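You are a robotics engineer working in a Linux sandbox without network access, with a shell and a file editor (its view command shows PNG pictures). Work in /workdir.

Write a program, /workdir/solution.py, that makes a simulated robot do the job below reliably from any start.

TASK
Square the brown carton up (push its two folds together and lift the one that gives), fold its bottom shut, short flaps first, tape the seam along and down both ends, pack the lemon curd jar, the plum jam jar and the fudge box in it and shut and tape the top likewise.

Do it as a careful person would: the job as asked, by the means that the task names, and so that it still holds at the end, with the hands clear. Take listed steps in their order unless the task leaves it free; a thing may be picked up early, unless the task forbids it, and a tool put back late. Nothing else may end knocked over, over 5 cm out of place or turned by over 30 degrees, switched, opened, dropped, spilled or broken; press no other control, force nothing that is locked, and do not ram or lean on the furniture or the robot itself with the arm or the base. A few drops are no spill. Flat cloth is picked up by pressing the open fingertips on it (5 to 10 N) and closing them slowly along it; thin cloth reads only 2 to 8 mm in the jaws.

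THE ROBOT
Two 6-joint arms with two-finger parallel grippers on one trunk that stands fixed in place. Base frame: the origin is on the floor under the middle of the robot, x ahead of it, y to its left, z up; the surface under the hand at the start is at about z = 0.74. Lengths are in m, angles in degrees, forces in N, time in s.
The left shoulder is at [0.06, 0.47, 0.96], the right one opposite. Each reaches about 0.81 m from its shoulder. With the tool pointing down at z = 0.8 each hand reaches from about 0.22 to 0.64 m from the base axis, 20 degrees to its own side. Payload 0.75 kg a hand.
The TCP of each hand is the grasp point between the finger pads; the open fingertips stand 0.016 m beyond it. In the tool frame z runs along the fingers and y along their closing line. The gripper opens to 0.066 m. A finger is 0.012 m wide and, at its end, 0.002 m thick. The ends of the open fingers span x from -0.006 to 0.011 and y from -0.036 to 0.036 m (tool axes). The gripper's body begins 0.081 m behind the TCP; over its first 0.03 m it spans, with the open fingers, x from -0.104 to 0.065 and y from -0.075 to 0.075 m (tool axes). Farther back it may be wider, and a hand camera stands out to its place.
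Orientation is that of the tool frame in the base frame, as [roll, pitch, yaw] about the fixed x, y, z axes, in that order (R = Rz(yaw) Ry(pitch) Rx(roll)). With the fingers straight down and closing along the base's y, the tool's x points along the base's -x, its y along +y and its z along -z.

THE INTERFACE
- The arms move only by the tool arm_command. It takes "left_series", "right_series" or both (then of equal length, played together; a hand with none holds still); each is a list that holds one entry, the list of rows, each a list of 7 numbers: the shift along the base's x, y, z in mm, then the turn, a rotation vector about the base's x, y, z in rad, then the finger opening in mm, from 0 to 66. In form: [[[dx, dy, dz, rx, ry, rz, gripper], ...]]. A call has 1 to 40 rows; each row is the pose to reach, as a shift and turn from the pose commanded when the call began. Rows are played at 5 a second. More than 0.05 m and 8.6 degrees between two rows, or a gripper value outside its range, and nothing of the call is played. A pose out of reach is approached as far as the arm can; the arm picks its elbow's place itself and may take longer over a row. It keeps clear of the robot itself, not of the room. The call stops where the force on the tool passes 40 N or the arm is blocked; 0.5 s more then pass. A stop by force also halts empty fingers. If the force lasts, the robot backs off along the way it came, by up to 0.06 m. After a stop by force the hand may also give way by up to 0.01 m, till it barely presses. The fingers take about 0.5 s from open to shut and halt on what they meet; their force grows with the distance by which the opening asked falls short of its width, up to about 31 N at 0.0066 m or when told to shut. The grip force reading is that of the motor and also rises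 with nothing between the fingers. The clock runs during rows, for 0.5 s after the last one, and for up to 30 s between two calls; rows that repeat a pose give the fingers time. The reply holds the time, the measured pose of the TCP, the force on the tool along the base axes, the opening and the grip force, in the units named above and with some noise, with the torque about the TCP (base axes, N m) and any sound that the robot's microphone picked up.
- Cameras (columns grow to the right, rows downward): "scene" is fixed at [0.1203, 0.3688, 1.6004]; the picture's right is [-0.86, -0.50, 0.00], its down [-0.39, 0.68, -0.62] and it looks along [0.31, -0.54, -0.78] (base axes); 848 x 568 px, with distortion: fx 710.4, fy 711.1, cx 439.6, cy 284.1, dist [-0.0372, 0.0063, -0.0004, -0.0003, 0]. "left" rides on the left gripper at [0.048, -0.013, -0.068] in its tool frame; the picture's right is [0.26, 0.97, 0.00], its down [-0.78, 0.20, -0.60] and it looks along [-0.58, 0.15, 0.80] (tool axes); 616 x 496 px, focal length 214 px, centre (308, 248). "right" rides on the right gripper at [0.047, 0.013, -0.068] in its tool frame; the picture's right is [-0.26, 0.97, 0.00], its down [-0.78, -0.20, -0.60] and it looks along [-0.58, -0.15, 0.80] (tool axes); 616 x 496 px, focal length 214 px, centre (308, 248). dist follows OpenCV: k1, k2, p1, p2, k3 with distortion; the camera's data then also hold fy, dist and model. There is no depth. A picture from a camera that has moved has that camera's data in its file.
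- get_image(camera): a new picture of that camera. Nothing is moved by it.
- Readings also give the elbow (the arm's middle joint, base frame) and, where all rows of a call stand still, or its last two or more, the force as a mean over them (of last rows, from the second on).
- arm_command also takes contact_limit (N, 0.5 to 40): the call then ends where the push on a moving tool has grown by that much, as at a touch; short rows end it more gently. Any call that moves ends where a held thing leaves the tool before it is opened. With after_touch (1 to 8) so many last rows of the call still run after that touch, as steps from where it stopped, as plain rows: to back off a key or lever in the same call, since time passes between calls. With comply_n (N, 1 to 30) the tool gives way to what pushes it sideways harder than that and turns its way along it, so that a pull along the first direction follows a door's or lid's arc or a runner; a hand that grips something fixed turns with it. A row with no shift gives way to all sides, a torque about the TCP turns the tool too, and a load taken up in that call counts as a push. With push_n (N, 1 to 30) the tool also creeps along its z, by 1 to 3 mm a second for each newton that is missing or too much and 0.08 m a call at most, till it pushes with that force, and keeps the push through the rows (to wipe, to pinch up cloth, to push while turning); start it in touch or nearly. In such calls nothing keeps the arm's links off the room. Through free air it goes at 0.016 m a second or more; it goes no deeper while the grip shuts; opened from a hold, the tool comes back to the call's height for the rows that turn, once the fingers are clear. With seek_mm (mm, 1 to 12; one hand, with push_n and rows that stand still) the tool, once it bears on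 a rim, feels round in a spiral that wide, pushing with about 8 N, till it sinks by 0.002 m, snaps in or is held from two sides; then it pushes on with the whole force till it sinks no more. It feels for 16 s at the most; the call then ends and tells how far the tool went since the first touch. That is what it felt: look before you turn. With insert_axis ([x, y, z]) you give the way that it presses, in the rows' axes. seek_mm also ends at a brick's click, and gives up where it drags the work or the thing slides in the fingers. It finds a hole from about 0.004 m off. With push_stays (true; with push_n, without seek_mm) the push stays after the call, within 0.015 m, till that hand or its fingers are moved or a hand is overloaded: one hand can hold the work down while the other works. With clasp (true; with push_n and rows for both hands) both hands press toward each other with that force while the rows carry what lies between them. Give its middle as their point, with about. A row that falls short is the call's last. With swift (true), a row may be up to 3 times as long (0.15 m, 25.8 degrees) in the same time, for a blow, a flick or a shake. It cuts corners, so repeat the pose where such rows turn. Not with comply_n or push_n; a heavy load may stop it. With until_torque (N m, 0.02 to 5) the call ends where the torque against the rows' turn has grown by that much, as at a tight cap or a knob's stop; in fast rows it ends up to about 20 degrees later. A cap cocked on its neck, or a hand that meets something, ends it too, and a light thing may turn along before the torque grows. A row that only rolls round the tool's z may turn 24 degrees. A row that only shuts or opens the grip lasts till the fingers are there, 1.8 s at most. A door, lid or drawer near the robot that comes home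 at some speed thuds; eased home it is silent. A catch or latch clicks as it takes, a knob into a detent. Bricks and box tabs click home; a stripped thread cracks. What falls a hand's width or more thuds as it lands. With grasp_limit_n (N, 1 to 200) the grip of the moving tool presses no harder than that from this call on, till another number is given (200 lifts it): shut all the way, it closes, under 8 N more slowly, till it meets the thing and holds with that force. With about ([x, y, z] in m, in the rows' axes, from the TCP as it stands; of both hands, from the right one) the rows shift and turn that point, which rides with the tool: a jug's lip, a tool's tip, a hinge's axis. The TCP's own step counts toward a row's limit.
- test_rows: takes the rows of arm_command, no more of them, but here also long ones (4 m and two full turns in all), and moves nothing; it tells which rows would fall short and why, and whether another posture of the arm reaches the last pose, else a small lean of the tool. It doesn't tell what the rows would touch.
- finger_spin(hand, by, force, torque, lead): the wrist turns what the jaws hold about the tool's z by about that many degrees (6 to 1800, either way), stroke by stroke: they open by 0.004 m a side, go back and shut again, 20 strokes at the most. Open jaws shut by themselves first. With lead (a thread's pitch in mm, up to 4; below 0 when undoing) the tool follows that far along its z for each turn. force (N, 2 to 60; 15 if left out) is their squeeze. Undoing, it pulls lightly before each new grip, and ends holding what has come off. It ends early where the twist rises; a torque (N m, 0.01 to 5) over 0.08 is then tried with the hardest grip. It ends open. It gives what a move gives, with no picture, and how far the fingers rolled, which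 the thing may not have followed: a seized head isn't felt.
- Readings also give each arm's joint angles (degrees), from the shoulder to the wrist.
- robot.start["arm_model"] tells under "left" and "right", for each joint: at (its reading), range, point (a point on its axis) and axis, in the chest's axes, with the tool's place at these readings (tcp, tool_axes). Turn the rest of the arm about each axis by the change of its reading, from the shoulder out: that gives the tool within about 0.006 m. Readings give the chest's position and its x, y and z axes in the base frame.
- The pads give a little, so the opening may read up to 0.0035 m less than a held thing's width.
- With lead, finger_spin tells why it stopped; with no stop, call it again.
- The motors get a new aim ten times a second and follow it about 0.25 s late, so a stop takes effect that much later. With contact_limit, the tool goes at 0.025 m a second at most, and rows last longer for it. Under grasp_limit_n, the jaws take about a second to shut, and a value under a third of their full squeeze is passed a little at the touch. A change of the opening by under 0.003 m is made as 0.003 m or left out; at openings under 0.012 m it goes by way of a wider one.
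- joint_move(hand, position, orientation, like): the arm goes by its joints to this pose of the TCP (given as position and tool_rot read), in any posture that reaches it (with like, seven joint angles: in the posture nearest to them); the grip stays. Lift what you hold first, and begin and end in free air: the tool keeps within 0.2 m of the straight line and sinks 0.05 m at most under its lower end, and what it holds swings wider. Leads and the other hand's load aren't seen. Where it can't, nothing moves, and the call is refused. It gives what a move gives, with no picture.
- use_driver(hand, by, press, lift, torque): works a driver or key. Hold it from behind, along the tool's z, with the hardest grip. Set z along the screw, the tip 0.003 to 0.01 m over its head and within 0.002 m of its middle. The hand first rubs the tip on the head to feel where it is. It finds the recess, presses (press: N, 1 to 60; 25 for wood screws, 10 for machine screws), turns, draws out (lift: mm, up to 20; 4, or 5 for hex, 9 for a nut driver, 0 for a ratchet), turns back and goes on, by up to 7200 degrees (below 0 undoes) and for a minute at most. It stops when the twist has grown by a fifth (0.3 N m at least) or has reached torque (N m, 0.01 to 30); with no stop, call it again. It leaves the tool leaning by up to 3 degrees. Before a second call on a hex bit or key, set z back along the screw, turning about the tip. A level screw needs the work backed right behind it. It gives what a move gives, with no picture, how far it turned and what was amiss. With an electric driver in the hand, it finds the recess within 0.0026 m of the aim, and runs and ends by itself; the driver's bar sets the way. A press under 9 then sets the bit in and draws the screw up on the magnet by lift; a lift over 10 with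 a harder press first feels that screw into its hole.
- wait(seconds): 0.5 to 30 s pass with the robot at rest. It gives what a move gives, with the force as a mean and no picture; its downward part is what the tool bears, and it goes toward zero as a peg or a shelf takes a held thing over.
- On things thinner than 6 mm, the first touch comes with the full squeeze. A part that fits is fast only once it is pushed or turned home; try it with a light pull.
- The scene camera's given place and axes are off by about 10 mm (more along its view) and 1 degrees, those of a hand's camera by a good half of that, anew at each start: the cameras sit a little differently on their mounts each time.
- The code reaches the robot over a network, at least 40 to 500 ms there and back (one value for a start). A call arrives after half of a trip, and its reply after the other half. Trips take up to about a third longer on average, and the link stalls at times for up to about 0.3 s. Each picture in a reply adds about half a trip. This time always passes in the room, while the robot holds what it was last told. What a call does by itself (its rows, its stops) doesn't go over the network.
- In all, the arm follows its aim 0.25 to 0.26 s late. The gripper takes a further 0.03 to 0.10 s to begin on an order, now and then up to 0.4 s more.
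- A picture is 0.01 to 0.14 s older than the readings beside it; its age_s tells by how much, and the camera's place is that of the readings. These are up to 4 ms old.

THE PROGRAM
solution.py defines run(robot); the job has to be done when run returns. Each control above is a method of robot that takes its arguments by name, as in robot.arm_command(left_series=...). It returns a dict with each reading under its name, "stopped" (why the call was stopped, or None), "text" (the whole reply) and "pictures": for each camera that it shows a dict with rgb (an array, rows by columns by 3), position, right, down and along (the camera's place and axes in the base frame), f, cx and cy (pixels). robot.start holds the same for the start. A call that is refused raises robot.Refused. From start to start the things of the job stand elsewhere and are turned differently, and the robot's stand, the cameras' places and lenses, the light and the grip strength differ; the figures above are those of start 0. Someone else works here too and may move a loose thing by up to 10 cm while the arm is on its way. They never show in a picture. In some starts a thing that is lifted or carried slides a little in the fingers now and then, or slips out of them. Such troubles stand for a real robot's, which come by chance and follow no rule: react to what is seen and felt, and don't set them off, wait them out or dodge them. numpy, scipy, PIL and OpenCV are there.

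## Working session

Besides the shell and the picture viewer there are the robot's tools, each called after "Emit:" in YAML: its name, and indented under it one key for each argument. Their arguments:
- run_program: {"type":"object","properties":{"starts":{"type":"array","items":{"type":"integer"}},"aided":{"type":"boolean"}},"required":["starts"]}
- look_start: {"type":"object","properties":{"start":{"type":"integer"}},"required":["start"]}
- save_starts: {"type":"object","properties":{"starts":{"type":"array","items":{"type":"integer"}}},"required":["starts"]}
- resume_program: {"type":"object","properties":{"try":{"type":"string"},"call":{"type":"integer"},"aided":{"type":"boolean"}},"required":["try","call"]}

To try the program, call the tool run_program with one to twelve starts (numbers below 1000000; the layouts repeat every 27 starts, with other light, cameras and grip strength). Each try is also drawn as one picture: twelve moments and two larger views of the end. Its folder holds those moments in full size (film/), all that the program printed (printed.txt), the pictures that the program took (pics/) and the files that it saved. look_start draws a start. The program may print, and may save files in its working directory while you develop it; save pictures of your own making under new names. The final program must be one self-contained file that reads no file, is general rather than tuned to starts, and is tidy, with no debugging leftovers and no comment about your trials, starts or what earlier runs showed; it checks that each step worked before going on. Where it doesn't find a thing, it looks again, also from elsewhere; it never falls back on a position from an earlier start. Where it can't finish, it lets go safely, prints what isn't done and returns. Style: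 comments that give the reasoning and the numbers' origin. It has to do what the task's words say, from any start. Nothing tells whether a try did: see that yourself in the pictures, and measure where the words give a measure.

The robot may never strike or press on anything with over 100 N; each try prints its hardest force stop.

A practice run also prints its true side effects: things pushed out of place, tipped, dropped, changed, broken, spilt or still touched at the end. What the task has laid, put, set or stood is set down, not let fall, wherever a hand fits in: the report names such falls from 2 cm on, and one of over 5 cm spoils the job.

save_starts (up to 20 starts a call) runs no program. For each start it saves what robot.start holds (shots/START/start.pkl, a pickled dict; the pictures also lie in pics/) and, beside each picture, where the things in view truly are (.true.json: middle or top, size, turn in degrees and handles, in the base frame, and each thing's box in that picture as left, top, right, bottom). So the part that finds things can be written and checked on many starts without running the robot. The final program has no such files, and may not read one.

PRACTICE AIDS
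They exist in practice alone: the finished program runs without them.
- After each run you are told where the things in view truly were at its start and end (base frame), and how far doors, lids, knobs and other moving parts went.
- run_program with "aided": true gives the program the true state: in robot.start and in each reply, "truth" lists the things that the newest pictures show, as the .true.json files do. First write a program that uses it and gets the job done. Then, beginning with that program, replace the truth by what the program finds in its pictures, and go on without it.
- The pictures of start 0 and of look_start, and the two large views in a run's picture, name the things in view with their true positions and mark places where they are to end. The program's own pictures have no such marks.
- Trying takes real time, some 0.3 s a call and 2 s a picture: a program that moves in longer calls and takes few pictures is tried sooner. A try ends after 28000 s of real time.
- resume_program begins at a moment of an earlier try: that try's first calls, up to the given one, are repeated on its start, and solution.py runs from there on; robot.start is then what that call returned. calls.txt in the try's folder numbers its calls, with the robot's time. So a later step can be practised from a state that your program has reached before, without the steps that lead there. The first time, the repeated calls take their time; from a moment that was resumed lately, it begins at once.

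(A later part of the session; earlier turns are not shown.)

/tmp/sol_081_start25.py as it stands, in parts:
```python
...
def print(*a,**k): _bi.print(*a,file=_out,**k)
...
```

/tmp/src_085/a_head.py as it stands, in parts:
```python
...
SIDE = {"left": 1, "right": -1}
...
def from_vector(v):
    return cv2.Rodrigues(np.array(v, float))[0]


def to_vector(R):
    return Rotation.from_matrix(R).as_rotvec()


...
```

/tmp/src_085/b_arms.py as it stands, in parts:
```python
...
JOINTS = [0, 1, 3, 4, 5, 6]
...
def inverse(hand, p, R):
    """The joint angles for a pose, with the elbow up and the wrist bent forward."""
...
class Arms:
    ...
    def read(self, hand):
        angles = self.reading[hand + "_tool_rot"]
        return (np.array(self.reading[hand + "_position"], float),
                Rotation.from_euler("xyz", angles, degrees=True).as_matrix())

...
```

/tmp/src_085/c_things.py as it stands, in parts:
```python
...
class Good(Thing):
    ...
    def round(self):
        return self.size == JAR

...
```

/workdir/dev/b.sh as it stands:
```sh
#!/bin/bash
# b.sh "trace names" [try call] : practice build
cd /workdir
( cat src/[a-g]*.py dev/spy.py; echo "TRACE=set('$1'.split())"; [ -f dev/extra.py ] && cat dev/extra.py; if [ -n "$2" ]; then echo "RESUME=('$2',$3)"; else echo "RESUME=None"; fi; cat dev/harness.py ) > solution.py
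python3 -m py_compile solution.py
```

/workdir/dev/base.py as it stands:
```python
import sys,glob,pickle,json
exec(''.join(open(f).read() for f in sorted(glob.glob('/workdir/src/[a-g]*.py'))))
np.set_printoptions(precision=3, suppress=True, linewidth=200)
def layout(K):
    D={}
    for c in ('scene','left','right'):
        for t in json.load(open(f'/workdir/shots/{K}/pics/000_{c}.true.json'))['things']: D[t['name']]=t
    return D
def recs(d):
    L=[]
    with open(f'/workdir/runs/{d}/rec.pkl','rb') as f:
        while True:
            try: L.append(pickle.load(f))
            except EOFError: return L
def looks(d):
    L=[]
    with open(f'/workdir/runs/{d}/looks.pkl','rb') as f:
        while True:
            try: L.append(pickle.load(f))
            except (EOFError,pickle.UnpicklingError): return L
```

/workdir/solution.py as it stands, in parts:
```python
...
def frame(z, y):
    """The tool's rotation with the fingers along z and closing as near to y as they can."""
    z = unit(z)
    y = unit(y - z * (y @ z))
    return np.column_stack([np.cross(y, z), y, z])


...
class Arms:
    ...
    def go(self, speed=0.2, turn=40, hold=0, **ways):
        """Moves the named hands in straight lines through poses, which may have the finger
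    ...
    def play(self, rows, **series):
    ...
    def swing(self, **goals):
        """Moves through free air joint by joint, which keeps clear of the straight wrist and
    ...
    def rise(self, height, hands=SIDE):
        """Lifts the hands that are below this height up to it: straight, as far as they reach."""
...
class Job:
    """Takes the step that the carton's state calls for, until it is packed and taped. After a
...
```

```bash
cd /workdir && cat > dev/lag.py <<'E'
exec(open('/workdir/dev/base.py').read())
import sys,re
def rd(r,h): return np.array(r[h+'_position']),Rotation.from_euler('xyz',r[h+'_tool_rot'],degrees=True).as_matrix()
for run in sys.argv[1:]:
    R=recs(run); cmd={h:rd(R[0][2],h) for h in SIDE}; seg=[[]]; stops=[0]
    for i,(n,kw,r) in enumerate(R):
        if n!='arm_command': continue
        for h in SIDE:
            if h+'_series' in kw:
                rows=np.array(kw[h+'_series'][0]); q0=cmd[h]; cmd[h]=cmd[h][0]+rows[-1,:3]/1000,from_vector(rows[-1,3:6])@cmd[h][1]
                try:
                    if len(rows)>5 and r[h+'_position'][2]>0.95 and not r['stopped']:
                        prev=q0[0]+rows[-4,:3]/1000,from_vector(rows[-4,3:6])@q0[1]
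                        seg[-1].append((h,np.r_[1000*(rd(r,h)[0]-cmd[h][0]),np.degrees(to_vector(rd(r,h)[1]@cmd[h][1].T))],(inverse(h,*cmd[h])-inverse(h,*prev))[JOINTS],(inverse(h,*rd(r,h))-inverse(h,*cmd[h]))[JOINTS]))
                except Trouble: pass
        if r['stopped'] or 'out of reach' in r['text']: cmd={h:rd(r,h) for h in SIDE}; seg.append([]); stops.append((i,(r['stopped'] or 'reach')[15:50]))
    print(run)
    for s,S in list(zip(stops,seg))[:4]:
        print('  ',s,*[f"{h[0]} n{len(v)} {np.round(np.median(v,axis=0),1)}" for h in SIDE for v in [[e[1] for e in S if e[0]==h]] if v])
E
python3 dev/lag.py 089_start19 089_start26 082_start29 082_start30 082_start36 089_start20 089_start21; python3 - <<'E'
exec(open('/workdir/dev/base.py').read())
R=recs('089_start19')
for i in (68,69,70,71,72): 
    n,kw,r=R[i]; print(i,r['time'],r['left_position'],r['right_position'],{k:np.round(np.array(v[0])[-1],1) if 'series' in k else v for k,v in kw.items()})
print(R[70][2]['text'][-300:])
E
```

```text
089_start19
   0 l n6 [-0.3 -0.8  2.7 -0.1  0.3 -0.1] r n5 [-0.5  1.1 -1.4  0.3  0.4  0.3]
   (70, '6 (left hand): the held thing left ') l n35 [ 2.7 -4.2  2.3  0.7 -0.3  0.4] r n50 [ 3.8 -1.9  3.5 -1.   0.3  0.2]
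089_start26
   0 l n9 [ 0.5  0.7 -0.5  0.1  0.3 -0. ] r n8 [ 0.5  1.5 -0.   0.2  0.7 -0.4]
   (172, '2 (right hand): the held thing left') l n11 [ 2.8 -1.7 -1.1  0.5  0.5  0.1] r n24 [ 2.6  1.1 -1.  -0.5  1.2  0.3]
   (310, '6 (right hand): the held thing left') l n6 [ 1.3  0.6 -6.   0.8  0.6 -0.1] r n15 [ 1.3 -1.3 -4.4  0.2  1.1  0. ]
   (412, '2 (right hand): the held thing left') l n3 [ 2.2 -3.2 -6.8  0.2  1.4  0.7] r n17 [ 3.7  1.5  3.  -0.5 -0.1 -0. ]
082_start29
   0 l n18 [ 0.7 -0.2 -0.6  0.1  0.3 -0. ] r n38 [-0.6 -0.3 -1.9 -0.2  1.   0.1]
   (320, '6 (right hand): the held thing left') l n6 [ 1.2 -0.1 -5.5  0.9  0.5  0.1] r n9 [ 0.7 -1.6  3.1  0.3  0.3 -0. ]
   (368, '2 (right hand): the held thing left') l n2 [ 2.5 -3.2 -2.6 -0.4  1.6  0.5] r n16 [ 2.8  1.5  1.7 -0.5  0.1  0.2]
082_start30
   0 l n16 [ 0.3  0.2 -1.   0.3  0.3  0.1] r n36 [-1.4 -0.2 -1.9 -0.4  1.   0.2]
   (290, '6 (right hand): the held thing left') l n6 [ 0.3  0.9 -3.7  0.8  0.4 -0.1] r n9 [ 2.2 -1.   1.7  0.3  0.1  0. ]
   (335, '2 (right hand): the held thing left')
   (338, '2 (right hand): the held thing left')
082_start36
   0 l n6 [ 0.8 -0.7  3.2 -0.2  0.3 -0.1] r n5 [-1.8  0.9 -2.   0.5  0.5 -0. ]
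   (51, '4 (right hand): the held thing left') l n33 [ 1.3  0.1 -3.   0.6  0.3 -0.1] r n34 [ 4.7  2.8  9.   0.1 -0.7 -0.3]
089_start20
   0 l n8 [ 0.4 -0.4 -3.   0.2  0.8  0.1] r n8 [-1.2  1.1 -0.8  0.4  1.  -0.2]
   (136, '2 (right hand): the held thing left') l n6 [ 3.7 -1.5  0.9  1.4  0.3  0.9] r n20 [ 2.8  1.8 -1.2 -0.5  1.3  0.6]
   (229, '') l n31 [  0.4  -3.1 -13.3   2.6   0.7   0.7] r n253 [-0.7  0.2  8.2 -2.2 -0.4  0.3]
   (1375, '')
089_start21
   0 l n22 [ 0.6 -0.9 -1.5  0.2  0.4 -0. ] r n43 [-0.1  0.2 -5.5 -0.4  1.3 -0.1]
   (358, '2 (right hand): the held thing left') l n2 [ 3.  -3.3 -2.7 -0.3  1.5  0.3] r n16 [ 3.2  2.1  0.5 -0.5  0.1  0.3]
68 106.6 [0.5998, 0.0531, 0.7804] [0.478, -0.7709, 0.8449] {'left_series': array([ -0.4,   0.3, -35.1,  -0. ,   0. ,  -0. ,  66. ])}
69 108.0 [0.6002, 0.0518, 0.7809] [0.4781, -0.7711, 0.8454] {'grasp_limit_n': 200, 'left_series': array([0., 0., 0., 0., 0., 0., 0.])}
70 110.4 [0.5967, 0.0555, 0.8675] [0.4782, -0.7713, 0.846] {'left_series': array([ -2.3,   3. , 108.8,   0. ,  -0. ,   0. ,   0. ])}
71 111.6 [0.5968, 0.0555, 0.8676] [0.4783, -0.7713, 0.8461] {'grasp_limit_n': 200, 'left_series': array([0., 0., 0., 0., 0., 0., 0.])}
72 113.2 [0.5965, 0.0547, 0.8675] [0.4783, -0.7714, 0.8462] {'left_series': array([ 0.,  0.,  0.,  0.,  0.,  0., 66.])}
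_elbow: [0.213, -0.6239, 1.1751]
left joints allow a turn about the tool's z of: [190.0, -160.0]
chest position: [-0.0, -0.0, 0.9599]
chest axes: [[1.0, 0.0, 0.0], [0.0, 1.0, 0.0], [0.0, 0.0, 1.0]]
stopped in row 6 (left hand): the held thing left the tool; the commanded pose is now the measured one
```

```bash
cd /workdir && cat > dev/extra.py <<'E'
def _probe(A,tag):
    base={h:A.command[h] for h in SIDE}; out={h:[] for h in SIDE}
    for d in (Z,-Z,X,-X):
        A.play({h:[(base[h][0]+f*0.04*d,base[h][1],66) for f in (0.5,1,1,0.5,0)] for h in SIDE})
        for h in SIDE: out[h].append(np.r_[1000*(A.read(h)[0]-base[h][0]),np.degrees(to_vector(A.read(h)[1]@base[h][1].T))])
    print(tag,*[f'{h[0]} {np.round(np.mean(out[h],axis=0),1)}' for h in SIDE])
def _home(A):
    A.go(**{h:(np.array([0.4,0.2*s,1.0]),frame(-Z,Y)) for h,s in SIDE.items()})
def _sync(A):
    for h in SIDE:
        p,R=A.command[h]; t=A.reading['time']
        r=A.robot.joint_move(hand=h,position=p.tolist(),orientation=Rotation.from_matrix(R).as_euler('xyz',degrees=True).tolist(),like=A.reading[h+'_joint angles'])
        print('  jm',h,round(r['time']-t,1),np.round(1000*(np.array(r[h+'_position'])-A.read(h)[0]),1),r['stopped'],r['text'].splitlines()[-1][:150]); A.reading=r
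def _lg(s):
    A=s.arms
    A.rise(1.0); A.swing(**{h:(np.array([0.4,0.2*s,1.0]),frame(-Z,Y),66) for h,s in SIDE.items()})
    _probe(A,'after stop'); _sync(A); _probe(A,'synced')
    c={h:A.command[h] for h in SIDE}
    try: A.play({'right':[(c['right'][0]+f*X,c['right'][1],66) for f in np.arange(0.04,0.3,0.04)],'left':[(c['left'][0]+f*Z/3,c['left'][1],66) for f in np.arange(0.04,0.3,0.04)]})
    except Trouble as e: print(e,[l for l in A.reading['text'].splitlines() if 'reach' in l],'left lag',np.round(1000*(A.read('left')[0]-c['left'][0]-0.28/3*Z),1),A.read('right')[0],c['right'][0]+0.28*X)
    _home(A); _probe(A,'after reach'); _sync(A); _probe(A,'synced')
    raise SystemExit
Job.let_go=_lg
E
bash dev/b.sh none 089_start19 70; python3 - <<'E'
import re
s=open('/workdir/solution.py').read()
print(len(s))
E
```

```text
117047
```

Emit:
resume_program:
  try: "089_start19"
  call: 70
  aided: true

```text
start 19: the program ran to its end; ended at 110 s after 0 calls; force stops 0; side effects: none; picture: runs/090_start19/film.png
truly, at the start (base frame, m): brown carton middle [0.516, -0.228, 0.742], turned -96.0 degrees; lemon curd jar middle [0.487, -0.016, 0.772], turned 147.0 degrees; brown carton inside top [0.474, -0.224, 0.818], turned -96.0 degrees; plum jam jar middle [0.598, 0.056, 0.772], turned 88.0 degrees; fudge box middle [0.352, 0.023, 0.757], turned 90.0 degrees; brown carton back bottom flap middle [0.414, -0.368, 0.751], turned to 0.0 degrees (shut 90.0, open 0.0); brown carton right bottom flap middle [0.415, -0.399, 0.744], turned to -0.0 degrees (shut 90.0, open 0.0); brown carton front bottom flap middle [0.43, -0.219, 0.742], turned to 0.0 degrees (shut 90.0, open 0.0); brown carton back wall middle [0.5, -0.377, 0.751],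 turned to 178.0 degrees (shut 90.0, open 0.0); brown carton left bottom flap middle [0.437, -0.19, 0.748], turned to 0.0 degrees (shut 90.0, open 0.0); brown carton right wall middle [0.497, -0.408, 0.744], turned to 2.0 degrees (shut 90.0, open 0.0); brown carton left wall middle [0.519, -0.198, 0.748], turned to 2.0 degrees (shut 90.0, open 0.0); brown carton back top flap middle [0.586, -0.386, 0.751], turned to 0.0 degrees (shut 90.0, open 0.0); brown carton right top flap middle [0.579, -0.416, 0.744], turned to -0.0 degrees (shut 90.0, open 0.0); brown carton front top flap middle [0.602, -0.237, 0.742], turned to 0.0 degrees (shut 90.0, open 0.0); brown carton left top flap middle [0.601, -0.207, 0.748], turned to 0.0 degrees (shut 90.0, open 0.0)
truly, at the end (base frame, m): brown carton middle [0.516, -0.228, 0.742], turned -96.0 degrees; brown carton inside top [0.474, -0.224, 0.818], turned -96.0 degrees; plum jam jar middle [0.61, 0.057, 0.772], turned 92.0 degrees; fudge box middle [0.48, -0.774, 0.757], turned 18.0 degrees; red tape gun middle [0.479, -0.585, 0.769], turned 5.0 degrees; brown carton left top flap middle [0.601, -0.207, 0.748], turned to 0.0 degrees (shut 90.0, open 0.0); brown carton left wall middle [0.519, -0.198, 0.748], turned to 2.0 degrees (shut 90.0, open 0.0); brown carton left bottom flap middle [0.437, -0.19, 0.748], turned to 0.0 degrees (shut 90.0, open 0.0); brown carton front top flap middle [0.602, -0.237, 0.742], turned to 0.0 degrees (shut 90.0, open 0.0); brown carton front bottom flap middle [0.43, -0.219, 0.742], turned to 0.0 degrees (shut 90.0, open 0.0); carton leaflet middle [0.818, -0.226, 0.873], turned -80.0 degrees; brown carton right wall middle [0.497, -0.408, 0.744], turned to 2.0 degrees (shut 90.0, open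 0.0); brown carton right top flap middle [0.579, -0.416, 0.744], turned to -0.0 degrees (shut 90.0, open 0.0); brown carton right bottom flap middle [0.415, -0.399, 0.744], turned to -0.0 degrees (shut 90.0, open 0.0); brown carton back wall middle [0.5, -0.377, 0.751], turned to 178.0 degrees (shut 90.0, open 0.0); brown carton back top flap middle [0.586, -0.386, 0.751], turned to 0.0 degrees (shut 90.0, open 0.0)
truly, parts that move: brown carton back bottom flap turns from 90 (shut) to 0 (open) degrees: 0 at the start, 0 to 0 on the way, 0 at the end; brown carton right bottom flap turns from 90 (shut) to 0 (open) degrees: -0 at the start, -0 to -0 on the way, -0 at the end; brown carton front bottom flap turns from 90 (shut) to 0 (open) degrees: 0 at the start, 0 to 0 on the way, 0 at the end; brown carton back wall turns from 90 (shut) to 0 (open) degrees: 178 at the start, 178 to 178 on the way, 178 at the end; brown carton left bottom flap turns from 90 (shut) to 0 (open) degrees: 0 at the start, 0 to 0 on the way, 0 at the end; brown carton right wall turns from 90 (shut) to 0 (open) degrees: 2 at the start, 2 to 2 on the way, 2 at the end; brown carton left wall turns from 90 (shut) to 0 (open) degrees: 2 at the start, 2 to 2 on the way, 2 at the end; brown carton back top flap turns from 90 (shut) to 0 (open) degrees: 0 at the start, 0 to 0 on the way, 0 at the end
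RuntimeError: replay differs at call 15: get_image / arm_command
```

```bash
cd /workdir && sed -n '/live from/,$p' runs/090_start19/out.txt | cut -c1-330
```

```text
(no output)
```

```bash
cd /workdir && python3 - <<'E'
s=open('dev/extra.py').read()
s=s.replace("def _lg(s):\n","_lg0=Job.let_go\ndef _lg(s):\n    if REC.n<70: return _lg0(s)\n")
open('dev/extra.py','w').write(s)
E
bash dev/b.sh none 089_start19 70
```

```text
(no output)
```

Emit:
resume_program:
  try: "089_start19"
  call: 70

```text
start 19: the program ran to its end; ended at 162 s after 24 calls; force stops 0; side effects: none; picture: runs/091_start19/film.png
truly, at the start (base frame, m): brown carton middle [0.516, -0.228, 0.742], turned -96.0 degrees; lemon curd jar middle [0.487, -0.016, 0.772], turned 147.0 degrees; brown carton inside top [0.474, -0.224, 0.818], turned -96.0 degrees; plum jam jar middle [0.598, 0.056, 0.772], turned 88.0 degrees; fudge box middle [0.352, 0.023, 0.757], turned 90.0 degrees; brown carton back bottom flap middle [0.414, -0.368, 0.751], turned to 0.0 degrees (shut 90.0, open 0.0); brown carton right bottom flap middle [0.415, -0.399, 0.744], turned to -0.0 degrees (shut 90.0, open 0.0); brown carton front bottom flap middle [0.43, -0.219, 0.742], turned to 0.0 degrees (shut 90.0, open 0.0); brown carton back wall middle [0.5, -0.377, 0.751], turned to 178.0 degrees (shut 90.0, open 0.0); brown carton left bottom flap middle [0.437, -0.19, 0.748], turned to 0.0 degrees (shut 90.0, open 0.0); brown carton right wall middle [0.497, -0.408, 0.744], turned to 2.0 degrees (shut 90.0, open 0.0); brown carton left wall middle [0.519, -0.198, 0.748], turned to 2.0 degrees (shut 90.0, open 0.0); brown carton back top flap middle [0.586, -0.386, 0.751], turned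 to 0.0 degrees (shut 90.0, open 0.0); brown carton right top flap middle [0.579, -0.416, 0.744], turned to -0.0 degrees (shut 90.0, open 0.0); brown carton front top flap middle [0.602, -0.237, 0.742], turned to 0.0 degrees (shut 90.0, open 0.0); brown carton left top flap middle [0.601, -0.207, 0.748], turned to 0.0 degrees (shut 90.0, open 0.0)
truly, at the end (base frame, m): brown carton middle [0.516, -0.228, 0.742], turned -96.0 degrees; brown carton inside top [0.474, -0.224, 0.818], turned -96.0 degrees; plum jam jar middle [0.61, 0.057, 0.772], turned 92.0 degrees; fudge box middle [0.48, -0.774, 0.757], turned 18.0 degrees; brown carton left bottom flap middle [0.437, -0.19, 0.748], turned to 0.0 degrees (shut 90.0, open 0.0); brown carton front bottom flap middle [0.43, -0.219, 0.742], turned to 0.0 degrees (shut 90.0, open 0.0); brown carton left wall middle [0.519, -0.198, 0.748], turned to 2.0 degrees (shut 90.0, open 0.0); brown carton back bottom flap middle [0.414, -0.368, 0.751], turned to 0.0 degrees (shut 90.0, open 0.0); brown carton back wall middle [0.5, -0.377, 0.751], turned to 178.0 degrees (shut 90.0, open 0.0); brown carton left top flap middle [0.601, -0.207, 0.748], turned to 0.0 degrees (shut 90.0, open 0.0); brown carton right bottom flap middle [0.415, -0.399, 0.744], turned to -0.0 degrees (shut 90.0, open 0.0); brown carton front top flap middle [0.602, -0.237, 0.742], turned to 0.0 degrees (shut 90.0, open 0.0); brown carton right wall middle [0.497, -0.408, 0.744], turned to 2.0 degrees (shut 90.0, open 0.0); brown carton back top flap middle [0.586, -0.386, 0.751], turned to 0.0 degrees (shut 90.0, open 0.0); brown carton right top flap middle [0.579, -0.416, 0.744], turned to -0.0 degrees (shut 90.0, open 0.0)
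truly, parts that move: brown carton back bottom flap turns from 90 (shut) to 0 (open) degrees: 0 at the start, 0 to 0 on the way, 0 at the end; brown carton right bottom flap turns from 90 (shut) to 0 (open) degrees: -0 at the start, -0 to -0 on the way, -0 at the end; brown carton front bottom flap turns from 90 (shut) to 0 (open) degrees: 0 at the start, 0 to 0 on the way, 0 at the end; brown carton back wall turns from 90 (shut) to 0 (open) degrees: 178 at the start, 178 to 178 on the way, 178 at the end; brown carton left bottom flap turns from 90 (shut) to 0 (open) degrees: 0 at the start, 0 to 0 on the way, 0 at the end; brown carton right wall turns from 90 (shut) to 0 (open) degrees: 2 at the start, 2 to 2 on the way, 2 at the end; brown carton left wall turns from 90 (shut) to 0 (open) degrees: 2 at the start, 2 to 2 on the way, 2 at the end; brown carton back top flap turns from 90 (shut) to 0 (open) degrees: 0 at the start, 0 to 0 on the way, 0 at the end
```

```bash
cd /workdir && sed -n '/live from/,$p' runs/091_start19/out.txt | cut -c1-330
```

```text
======== live from here
[70] TROUBLE in ['pick', 'move_good', 'clear_goods'] 1162 stopped in row 6 (left hand): the held thing left the tool; the commanded pose is now the measured one
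Trouble: stopped in row 6 (left hand): the held thing left the tool; the commanded pose is now the measured one
after stop l [ 2.  -2.   3.9  0.7 -0.4  0.2] r [ 2.3 -3.8 -2.8 -2.2  0.7  0.3]
  jm left 0.8 [ -0.5   1.8 -11.1] None chest axes: [[1.0, 0.0, 0.0], [0.0, 1.0, 0.0], [0.0, 0.0, 1.0]]
  jm right 0.9 [-1.   4.4 -5.5] None chest axes: [[1.0, 0.0, 0.0], [0.0, 1.0, 0.0], [0.0, 0.0, 1.0]]
synced l [ -1.2   0.8 -10.3   0.8   1.1  -0.1] r [-0.6 -0.8 -9.  -0.8  1.   0. ]
[83] TROUBLE in ['work'] 2010 a pose was out of reach
a pose was out of reach ['right hand out of reach, approached as far as the arm can: row 4 (row 4: the arm is stretched; short by 0.016 m and 0.0 degrees)'] left lag [ -1.8   1.2 -51.3] [ 0.545 -0.192  0.993] [ 0.68  -0.192  1.003]
after reach l [ 0.9 -0.5 -1.   0.1  0.1 -0.1] r [-1.  -1.  -2.1 -0.7  0.4  0.1]
  jm left 0.9 [ 0.  -0.2 -6.8] None chest axes: [[1.0, 0.0, 0.0], [0.0, 1.0, 0.0], [0.0, 0.0, 1.0]]
  jm right 0.8 [ 0.5  0.6 -5.9] None chest axes: [[1.0, 0.0, 0.0], [0.0, 1.0, 0.0], [0.0, 0.0, 1.0]]
synced l [-1.   1.2 -9.7  0.8  1.1 -0. ] r [-1.7 -0.5 -9.3 -0.9  1.1  0.1]
END {} 161.9 {'left': array([ 0.748, -1.377,  0.   ,  1.046,  0.325, -0.043,  3.885]), 'right': array([-2.572, -0.969,  0.   ,  1.487,  3.83 , -0.437,  0.258])}
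```

```bash
cd /workdir && python3 - <<'E'
s=open('dev/extra.py').read()
s=s[:s.index('_lg0=')]+'''
def _w(s):
    A=s.arms
    A.swing(**{h:(np.array([0.4,0.2*s,1.0]),frame(-Z,Y),66) for h,s in SIDE.items()})
    _probe(A,'base'); _sync(A); _probe(A,'synced')
Job.work=_w
'''
open('dev/extra.py','w').write(s)
E
bash dev/b.sh none
```

```text
(no output)
```

Emit:
run_program:
  starts: [19,21,3,30]
  aided: true

```text
start 19: the program ran to its end; ended at 16 s after 11 calls; force stops 0; side effects: none; picture: runs/092_start19/film.png
truly, at the start (base frame, m): brown carton middle [0.516, -0.228, 0.742], turned -96.0 degrees; lemon curd jar middle [0.487, -0.016, 0.772], turned 147.0 degrees; brown carton inside top [0.474, -0.224, 0.818], turned -96.0 degrees; plum jam jar middle [0.598, 0.056, 0.772], turned 88.0 degrees; fudge box middle [0.352, 0.023, 0.757], turned 90.0 degrees; brown carton back bottom flap middle [0.414, -0.368, 0.751], turned to 0.0 degrees (shut 90.0, open 0.0); brown carton right bottom flap middle [0.415, -0.399, 0.744], turned to -0.0 degrees (shut 90.0, open 0.0); brown carton front bottom flap middle [0.43, -0.219, 0.742], turned to 0.0 degrees (shut 90.0, open 0.0); brown carton back wall middle [0.5, -0.377, 0.751], turned to 178.0 degrees (shut 90.0, open 0.0); brown carton left bottom flap middle [0.437, -0.19, 0.748], turned to 0.0 degrees (shut 90.0, open 0.0); brown carton right wall middle [0.497, -0.408, 0.744], turned to 2.0 degrees (shut 90.0, open 0.0); brown carton left wall middle [0.519, -0.198, 0.748], turned to 2.0 degrees (shut 90.0, open 0.0); brown carton back top flap middle [0.586, -0.386, 0.751], turned to 0.0 degrees (shut 90.0, open 0.0); brown carton right top flap middle [0.579,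 -0.416, 0.744], turned to -0.0 degrees (shut 90.0, open 0.0); brown carton front top flap middle [0.602, -0.237, 0.742], turned to 0.0 degrees (shut 90.0, open 0.0); brown carton left top flap middle [0.601, -0.207, 0.748], turned to 0.0 degrees (shut 90.0, open 0.0)
truly, at the end (base frame, m): brown carton middle [0.516, -0.228, 0.742], turned -96.0 degrees; lemon curd jar middle [0.487, -0.016, 0.772], turned 147.0 degrees; brown carton inside top [0.474, -0.224, 0.818], turned -96.0 degrees; plum jam jar middle [0.598, 0.056, 0.772], turned 88.0 degrees; fudge box middle [0.352, 0.023, 0.757], turned 90.0 degrees; brown carton left bottom flap middle [0.437, -0.19, 0.748], turned to 0.0 degrees (shut 90.0, open 0.0); brown carton front bottom flap middle [0.43, -0.219, 0.742], turned to 0.0 degrees (shut 90.0, open 0.0); brown carton left wall middle [0.519, -0.198, 0.748], turned to 2.0 degrees (shut 90.0, open 0.0); brown carton back bottom flap middle [0.414, -0.368, 0.751], turned to 0.0 degrees (shut 90.0, open 0.0); brown carton back wall middle [0.5, -0.377, 0.751], turned to 178.0 degrees (shut 90.0, open 0.0); brown carton right bottom flap middle [0.415, -0.399, 0.744], turned to -0.0 degrees (shut 90.0, open 0.0); brown carton left top flap middle [0.601, -0.207, 0.748], turned to 0.0 degrees (shut 90.0, open 0.0); brown carton front top flap middle [0.602, -0.237, 0.742], turned to 0.0 degrees (shut 90.0, open 0.0); brown carton right wall middle [0.497, -0.408, 0.744], turned to 2.0 degrees (shut 90.0, open 0.0); brown carton back top flap middle [0.586, -0.386, 0.751], turned to 0.0 degrees (shut 90.0, open 0.0); brown carton right top flap middle [0.579, -0.416, 0.744], turned to -0.0 degrees (shut 90.0, open 0.0)
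truly, parts that move: brown carton back bottom flap turns from 90 (shut) to 0 (open) degrees: 0 at the start, 0 to 0 on the way, 0 at the end; brown carton right bottom flap turns from 90 (shut) to 0 (open) degrees: -0 at the start, -0 to -0 on the way, -0 at the end; brown carton front bottom flap turns from 90 (shut) to 0 (open) degrees: 0 at the start, 0 to 0 on the way, 0 at the end; brown carton back wall turns from 90 (shut) to 0 (open) degrees: 178 at the start, 178 to 178 on the way, 178 at the end; brown carton left bottom flap turns from 90 (shut) to 0 (open) degrees: 0 at the start, 0 to 0 on the way, 0 at the end; brown carton right wall turns from 90 (shut) to 0 (open) degrees: 2 at the start, 2 to 2 on the way, 2 at the end; brown carton left wall turns from 90 (shut) to 0 (open) degrees: 2 at the start, 2 to 2 on the way, 2 at the end; brown carton back top flap turns from 90 (shut) to 0 (open) degrees: 0 at the start, 0 to 0 on the way, 0 at the end

start 21: the program ran to its end; ended at 18 s after 11 calls; force stops 0; side effects: none; picture: runs/092_start21/film.png
truly, at the start (base frame, m): brown carton middle [0.511, -0.148, 0.742], turned -100.0 degrees; lemon curd jar middle [0.326, -0.086, 0.772], turned -69.0 degrees; brown carton inside top [0.47, -0.141, 0.818], turned -100.0 degrees; plum jam jar middle [0.6, 0.033, 0.772], turned -49.0 degrees; fudge box middle [0.455, 0.045, 0.757], turned 108.0 degrees; brown carton left bottom flap middle [0.435, -0.104, 0.748], turned to 0.0 degrees (shut 90.0, open 0.0); brown carton front bottom flap middle [0.426, -0.133, 0.742], turned to 0.0 degrees (shut 90.0, open 0.0); brown carton back bottom flap middle [0.4, -0.281, 0.751], turned to 0.0 degrees (shut 90.0, open 0.0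); brown carton right bottom flap middle [0.399, -0.311, 0.744], turned to -0.0 degrees (shut 90.0, open 0.0); brown carton left wall middle [0.516, -0.118, 0.748], turned to 2.0 degrees (shut 90.0, open 0.0); brown carton back wall middle [0.486, -0.296, 0.751], turned to 178.0 degrees (shut 90.0, open 0.0); brown carton right wall middle [0.48, -0.325, 0.744], turned to 2.0 degrees (shut 90.0, open 0.0); brown carton left top flap middle [0.598, -0.132, 0.748], turned to 0.0 degrees (shut 90.0, open 0.0); brown carton back top flap middle [0.571, -0.31, 0.751], turned to 0.0 degrees (shut 90.0, open 0.0); brown carton right top flap middle [0.562, -0.339, 0.744], turned to -0.0 degrees (shut 90.0, open 0.0); brown carton front top flap middle [0.596, -0.163, 0.742], turned to 0.0 degrees (shut 90.0, open 0.0)
truly, at the end (base frame, m): brown carton middle [0.511, -0.148, 0.742], turned -100.0 degrees; lemon curd jar middle [0.326, -0.086, 0.772], turned -69.0 degrees; brown carton inside top [0.47, -0.141, 0.818], turned -100.0 degrees; plum jam jar middle [0.6, 0.033, 0.772], turned -49.0 degrees; fudge box middle [0.455, 0.045, 0.757], turned 108.0 degrees; brown carton back bottom flap middle [0.4, -0.281, 0.751], turned to 0.0 degrees (shut 90.0, open 0.0); brown carton front bottom flap middle [0.426, -0.133, 0.742], turned to 0.0 degrees (shut 90.0, open 0.0); brown carton left bottom flap middle [0.435, -0.104, 0.748], turned to 0.0 degrees (shut 90.0, open 0.0); brown carton right bottom flap middle [0.399, -0.311, 0.744], turned to -0.0 degrees (shut 90.0, open 0.0); brown carton back wall middle [0.486, -0.296, 0.751], turned to 178.0 degrees (shut 90.0, open 0.0); brown carton left wall middle [0.516, -0.118, 0.748], turned to 2.0 degrees (shut 90.0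, open 0.0); brown carton right wall middle [0.48, -0.325, 0.744], turned to 2.0 degrees (shut 90.0, open 0.0); brown carton back top flap middle [0.571, -0.31, 0.751], turned to 0.0 degrees (shut 90.0, open 0.0); brown carton front top flap middle [0.596, -0.163, 0.742], turned to 0.0 degrees (shut 90.0, open 0.0); brown carton left top flap middle [0.598, -0.132, 0.748], turned to 0.0 degrees (shut 90.0, open 0.0); brown carton right top flap middle [0.562, -0.339, 0.744], turned to -0.0 degrees (shut 90.0, open 0.0)
truly, parts that move: brown carton left bottom flap turns from 90 (shut) to 0 (open) degrees: 0 at the start, 0 to 0 on the way, 0 at the end; brown carton front bottom flap turns from 90 (shut) to 0 (open) degrees: 0 at the start, 0 to 0 on the way, 0 at the end; brown carton back bottom flap turns from 90 (shut) to 0 (open) degrees: 0 at the start, 0 to 0 on the way, 0 at the end; brown carton right bottom flap turns from 90 (shut) to 0 (open) degrees: -0 at the start, -0 to -0 on the way, -0 at the end; brown carton left wall turns from 90 (shut) to 0 (open) degrees: 2 at the start, 2 to 2 on the way, 2 at the end; brown carton back wall turns from 90 (shut) to 0 (open) degrees: 178 at the start, 178 to 178 on the way, 178 at the end; brown carton right wall turns from 90 (shut) to 0 (open) degrees: 2 at the start, 2 to 2 on the way, 2 at the end; brown carton left top flap turns from 90 (shut) to 0 (open) degrees: 0 at the start, 0 to 0 on the way, 0 at the end

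start 3: the program ran to its end; ended at 17 s after 11 calls; force stops 0; side effects: none; picture: runs/092_start3/film.png
truly, at the start (base frame, m): lemon curd jar middle [0.385, -0.052, 0.772], turned -82.0 degrees; brown carton inside top [0.468, -0.268, 0.818], turned -95.0 degrees; plum jam jar middle [0.503, 0.044, 0.772], turned -117.0 degrees; fudge box middle [0.31, 0.05, 0.757], turned 42.0 degrees; brown carton back bottom flap middle [0.41, -0.413, 0.751], turned to 0.0 degrees (shut 90.0, open 0.0); brown carton right bottom flap middle [0.411, -0.444, 0.744], turned to -0.0 degrees (shut 90.0, open 0.0); brown carton back wall middle [0.496, -0.421, 0.751], turned to 178.0 degrees (shut 90.0, open 0.0); brown carton front bottom flap middle [0.424, -0.264, 0.742], turned to 0.0 degrees (shut 90.0, open 0.0); brown carton right wall middle [0.493, -0.451, 0.744], turned to 2.0 degrees (shut 90.0, open 0.0); brown carton left bottom flap middle [0.43, -0.234, 0.748], turned to 0.0 degrees (shut 90.0, open 0.0); brown carton left wall middle [0.512, -0.242, 0.748], turned to 2.0 degrees (shut 90.0, open 0.0); brown carton back top flap middle [0.582, -0.429, 0.751], turned to 0.0 degrees (shut 90.0, open 0.0); brown carton right top flap middle [0.575, -0.459, 0.744], turned to -0.0 degrees (shut 90.0, open 0.0); brown carton front top flap middle [0.596, -0.28, 0.742], turned to 0.0 degrees (shut 90.0, open 0.0); red tape gun middle [0.468, -0.609, 0.769], turned -2.0 degrees; brown carton left top flap middle [0.594, -0.25, 0.748], turned to 0.0 degrees (shut 90.0, open 0.0)
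truly, at the end (base frame, m): lemon curd jar middle [0.385, -0.052, 0.772], turned -82.0 degrees; brown carton inside top [0.468, -0.268, 0.818], turned -95.0 degrees; plum jam jar middle [0.503, 0.044, 0.772], turned -117.0 degrees; fudge box middle [0.31, 0.05, 0.757], turned 42.0 degrees; brown carton left bottom flap middle [0.43, -0.234, 0.748], turned to 0.0 degrees (shut 90.0, open 0.0); brown carton front bottom flap middle [0.424, -0.264, 0.742], turned to 0.0 degrees (shut 90.0, open 0.0); brown carton left wall middle [0.512, -0.242, 0.748], turned to 2.0 degrees (shut 90.0, open 0.0); brown carton left top flap middle [0.594, -0.25, 0.748], turned to 0.0 degrees (shut 90.0, open 0.0); brown carton back bottom flap middle [0.41, -0.413, 0.751], turned to 0.0 degrees (shut 90.0, open 0.0); brown carton front top flap middle [0.596, -0.28, 0.742], turned to 0.0 degrees (shut 90.0, open 0.0); brown carton back wall middle [0.496, -0.421, 0.751], turned to 178.0 degrees (shut 90.0, open 0.0); brown carton right bottom flap middle [0.411, -0.444, 0.744], turned to -0.0 degrees (shut 90.0, open 0.0); brown carton right wall middle [0.493, -0.451, 0.744], turned to 2.0 degrees (shut 90.0, open 0.0); brown carton back top flap middle [0.582, -0.429, 0.751], turned to 0.0 degrees (shut 90.0, open 0.0); brown carton right top flap middle [0.575, -0.459, 0.744], turned to -0.0 degrees (shut 90.0, open 0.0); carton leaflet middle [0.811, -0.232, 0.873], turned -86.0 degrees
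truly, parts that move: brown carton back bottom flap turns from 90 (shut) to 0 (open) degrees: 0 at the start, 0 to 0 on the way, 0 at the end; brown carton right bottom flap turns from 90 (shut) to 0 (open) degrees: -0 at the start, -0 to -0 on the way, -0 at the end; brown carton back wall turns from 90 (shut) to 0 (open) degrees: 178 at the start, 178 to 178 on the way, 178 at the end; brown carton front bottom flap turns from 90 (shut) to 0 (open) degrees: 0 at the start, 0 to 0 on the way, 0 at the end; brown carton right wall turns from 90 (shut) to 0 (open) degrees: 2 at the start, 2 to 2 on the way, 2 at the end; brown carton left bottom flap turns from 90 (shut) to 0 (open) degrees: 0 at the start, 0 to 0 on the way, 0 at the end; brown carton left wall turns from 90 (shut) to 0 (open) degrees: 2 at the start, 2 to 2 on the way, 2 at the end; brown carton back top flap turns from 90 (shut) to 0 (open) degrees: 0 at the start, 0 to 0 on the way, 0 at the end

start 30: the program ran to its end; ended at 17 s after 11 calls; force stops 0; side effects: none; picture: runs/092_start30/film.png
truly, at the start (base frame, m): brown carton middle [0.51, -0.272, 0.742], turned -95.0 degrees; lemon curd jar middle [0.385, -0.052, 0.772], turned -82.0 degrees; brown carton inside top [0.468, -0.268, 0.818], turned -95.0 degrees; plum jam jar middle [0.503, 0.044, 0.772], turned -117.0 degrees; fudge box middle [0.31, 0.05, 0.757], turned 42.0 degrees; brown carton left bottom flap middle [0.43, -0.234, 0.748], turned to 0.0 degrees (shut 90.0, open 0.0); brown carton front bottom flap middle [0.424, -0.264, 0.742], turned to 0.0 degrees (shut 90.0, open 0.0); brown carton back bottom flap middle [0.41, -0.413, 0.751], turned to 0.0 degrees (shut 90.0, open 0.0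); brown carton left wall middle [0.512, -0.242, 0.748], turned to 2.0 degrees (shut 90.0, open 0.0); brown carton right bottom flap middle [0.411, -0.444, 0.744], turned to -0.0 degrees (shut 90.0, open 0.0); brown carton back wall middle [0.496, -0.421, 0.751], turned to 178.0 degrees (shut 90.0, open 0.0); brown carton right wall middle [0.493, -0.451, 0.744], turned to 2.0 degrees (shut 90.0, open 0.0); brown carton left top flap middle [0.594, -0.25, 0.748], turned to 0.0 degrees (shut 90.0, open 0.0); brown carton front top flap middle [0.596, -0.28, 0.742], turned to 0.0 degrees (shut 90.0, open 0.0); brown carton back top flap middle [0.582, -0.429, 0.751], turned to 0.0 degrees (shut 90.0, open 0.0); brown carton right top flap middle [0.575, -0.459, 0.744], turned to -0.0 degrees (shut 90.0, open 0.0)
truly, at the end (base frame, m): brown carton middle [0.51, -0.272, 0.742], turned -95.0 degrees; lemon curd jar middle [0.385, -0.052, 0.772], turned -82.0 degrees; brown carton inside top [0.468, -0.268, 0.818], turned -95.0 degrees; plum jam jar middle [0.503, 0.044, 0.772], turned -117.0 degrees; fudge box middle [0.31, 0.05, 0.757], turned 42.0 degrees; brown carton left bottom flap middle [0.43, -0.234, 0.748], turned to 0.0 degrees (shut 90.0, open 0.0); brown carton front bottom flap middle [0.424, -0.264, 0.742], turned to 0.0 degrees (shut 90.0, open 0.0); brown carton left wall middle [0.512, -0.242, 0.748], turned to 2.0 degrees (shut 90.0, open 0.0); brown carton left top flap middle [0.594, -0.25, 0.748], turned to 0.0 degrees (shut 90.0, open 0.0); brown carton back bottom flap middle [0.41, -0.413, 0.751], turned to 0.0 degrees (shut 90.0, open 0.0); brown carton front top flap middle [0.596, -0.28, 0.742], turned to 0.0 degrees (shut 90.0, open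 0.0); brown carton back wall middle [0.496, -0.421, 0.751], turned to 178.0 degrees (shut 90.0, open 0.0); brown carton right bottom flap middle [0.411, -0.444, 0.744], turned to -0.0 degrees (shut 90.0, open 0.0); brown carton right wall middle [0.493, -0.451, 0.744], turned to 2.0 degrees (shut 90.0, open 0.0); brown carton back top flap middle [0.582, -0.429, 0.751], turned to 0.0 degrees (shut 90.0, open 0.0); brown carton right top flap middle [0.575, -0.459, 0.744], turned to -0.0 degrees (shut 90.0, open 0.0)
truly, parts that move: brown carton left bottom flap turns from 90 (shut) to 0 (open) degrees: 0 at the start, 0 to 0 on the way, 0 at the end; brown carton front bottom flap turns from 90 (shut) to 0 (open) degrees: 0 at the start, 0 to 0 on the way, 0 at the end; brown carton back bottom flap turns from 90 (shut) to 0 (open) degrees: 0 at the start, 0 to 0 on the way, 0 at the end; brown carton left wall turns from 90 (shut) to 0 (open) degrees: 2 at the start, 2 to 2 on the way, 2 at the end; brown carton right bottom flap turns from 90 (shut) to 0 (open) degrees: -0 at the start, -0 to -0 on the way, -0 at the end; brown carton back wall turns from 90 (shut) to 0 (open) degrees: 178 at the start, 178 to 178 on the way, 178 at the end; brown carton right wall turns from 90 (shut) to 0 (open) degrees: 2 at the start, 2 to 2 on the way, 2 at the end; brown carton left top flap turns from 90 (shut) to 0 (open) degrees: 0 at the start, 0 to 0 on the way, 0 at the end
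```

```bash
cd /workdir && grep -a "^base\|^synced" runs/092_start*/out.txt | cut -c1-200
```

```text
runs/092_start19/out.txt:base l [ 0.3  0.2 -2.4  0.2  0.4  0.1] r [-0.4 -0.2 -5.7 -0.5  0.5  0. ]
runs/092_start19/out.txt:synced l [ -0.5   1.3 -10.3   0.7   1.1   0.1] r [-1.3 -0.8 -9.3 -0.8  1.   0. ]
runs/092_start21/out.txt:base l [ 0.3  0.1 -1.5  0.2  0.5 -0. ] r [-1.2 -0.8 -5.3 -0.3  0.4  0.1]
runs/092_start21/out.txt:synced l [ -1.1   1.4 -10.7   0.7   1.2   0.1] r [ -0.9   0.6 -10.   -0.9   1.2  -0.1]
runs/092_start3/out.txt:base l [-1.1  0.8 -1.5  0.1  0.5 -0. ] r [-0.4 -1.3 -4.  -0.6 -0.  -0. ]
runs/092_start3/out.txt:synced l [-1.4 -0.4 -9.9  0.9  1.   0. ] r [ -0.5  -1.  -10.   -1.1   1.1  -0. ]
runs/092_start30/out.txt:base l [ 0.4  0.4 -0.6  0.   0.4 -0.2] r [-1.9 -1.3 -3.8 -0.4  0.3 -0.1]
runs/092_start30/out.txt:synced l [ -0.9   0.8 -10.4   0.9   1.    0. ] r [ -0.7  -1.2 -10.   -0.9   0.9   0. ]
```

```bash
cd /workdir; ls; ls dev; wc -l src/*.py; cat dev/b.sh; cat dev/extra.py | head -50
```

```text
__pycache__
dev
pics
runs
shots
solution.py
src
start0
v
b.sh
base.py
c1.py
c10.py
c11.py
c2.py
c3.py
c4.py
c5.py
c6.py
c7.py
c8.py
c9.py
calls.py
cl.py
dry.py
dry_patch.py
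e1.py
e10.py
e11.py
e12.py
e2.py
e3.py
e4.py
e5.py
e6.py
e7.py
e7_straddle.py
e8.py
e9.py
extra.py
extra_lay.py
extra_lay2.py
f1.py
feas.py
fitk.py
g1.py
harness.py
lag.py
last.sh
lib0.py
lj1.py
lj2.py
lj3.py
lj4.py
lj5.py
lj6.py
lj7.py
lk.py
lm.py
mk.sh
mock.py
mockr.py
mont.py
mv.py
off.py
old_job.py
pk.py
plan.py
r.sh
s.sh
see.sh
spy.py
sq.py
st88.py
sub.py
t.sh
top.py
tp.py
tr
trace.py
truth_eyes.py
tt.py
vis.py
viz.py
zoom.py
    85 src/a_head.py
   262 src/b_arms.py
    99 src/c_things.py
   218 src/d_fit.py
   111 src/e_shapes.py
   262 src/f_eyes.py
   266 src/g1_goods.py
   249 src/g2_former.py
   137 src/g3_folder.py
   248 src/g4_taper.py
    98 src/g5_job.py
  2035 total
#!/bin/bash
# b.sh "trace names" [try call] : practice build
cd /workdir
( cat src/[a-g]*.py dev/spy.py; echo "TRACE=set('$1'.split())"; [ -f dev/extra.py ] && cat dev/extra.py; if [ -n "$2" ]; then echo "RESUME=('$2',$3)"; else echo "RESUME=None"; fi; cat dev/harness.py ) > solution.py
python3 -m py_compile solution.py
def _probe(A,tag):
    base={h:A.command[h] for h in SIDE}; out={h:[] for h in SIDE}
    for d in (Z,-Z,X,-X):
        A.play({h:[(base[h][0]+f*0.04*d,base[h][1],66) for f in (0.5,1,1,0.5,0)] for h in SIDE})
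        for h in SIDE: out[h].append(np.r_[1000*(A.read(h)[0]-base[h][0]),np.degrees(to_vector(A.read(h)[1]@base[h][1].T))])
    print(tag,*[f'{h[0]} {np.round(np.mean(out[h],axis=0),1)}' for h in SIDE])
def _home(A):
    A.go(**{h:(np.array([0.4,0.2*s,1.0]),frame(-Z,Y)) for h,s in SIDE.items()})
def _sync(A):
    for h in SIDE:
        p,R=A.command[h]; t=A.reading['time']
        r=A.robot.joint_move(hand=h,position=p.tolist(),orientation=Rotation.from_matrix(R).as_euler('xyz',degrees=True).tolist(),like=A.reading[h+'_joint angles'])
        print('  jm',h,round(r['time']-t,1),np.round(1000*(np.array(r[h+'_position'])-A.read(h)[0]),1),r['stopped'],r['text'].splitlines()[-1][:150]); A.reading=r

def _w(s):
    A=s.arms
    A.swing(**{h:(np.array([0.4,0.2*s,1.0]),frame(-Z,Y),66) for h,s in SIDE.items()})
    _probe(A,'base'); _sync(A); _probe(A,'synced')
Job.work=_w
```

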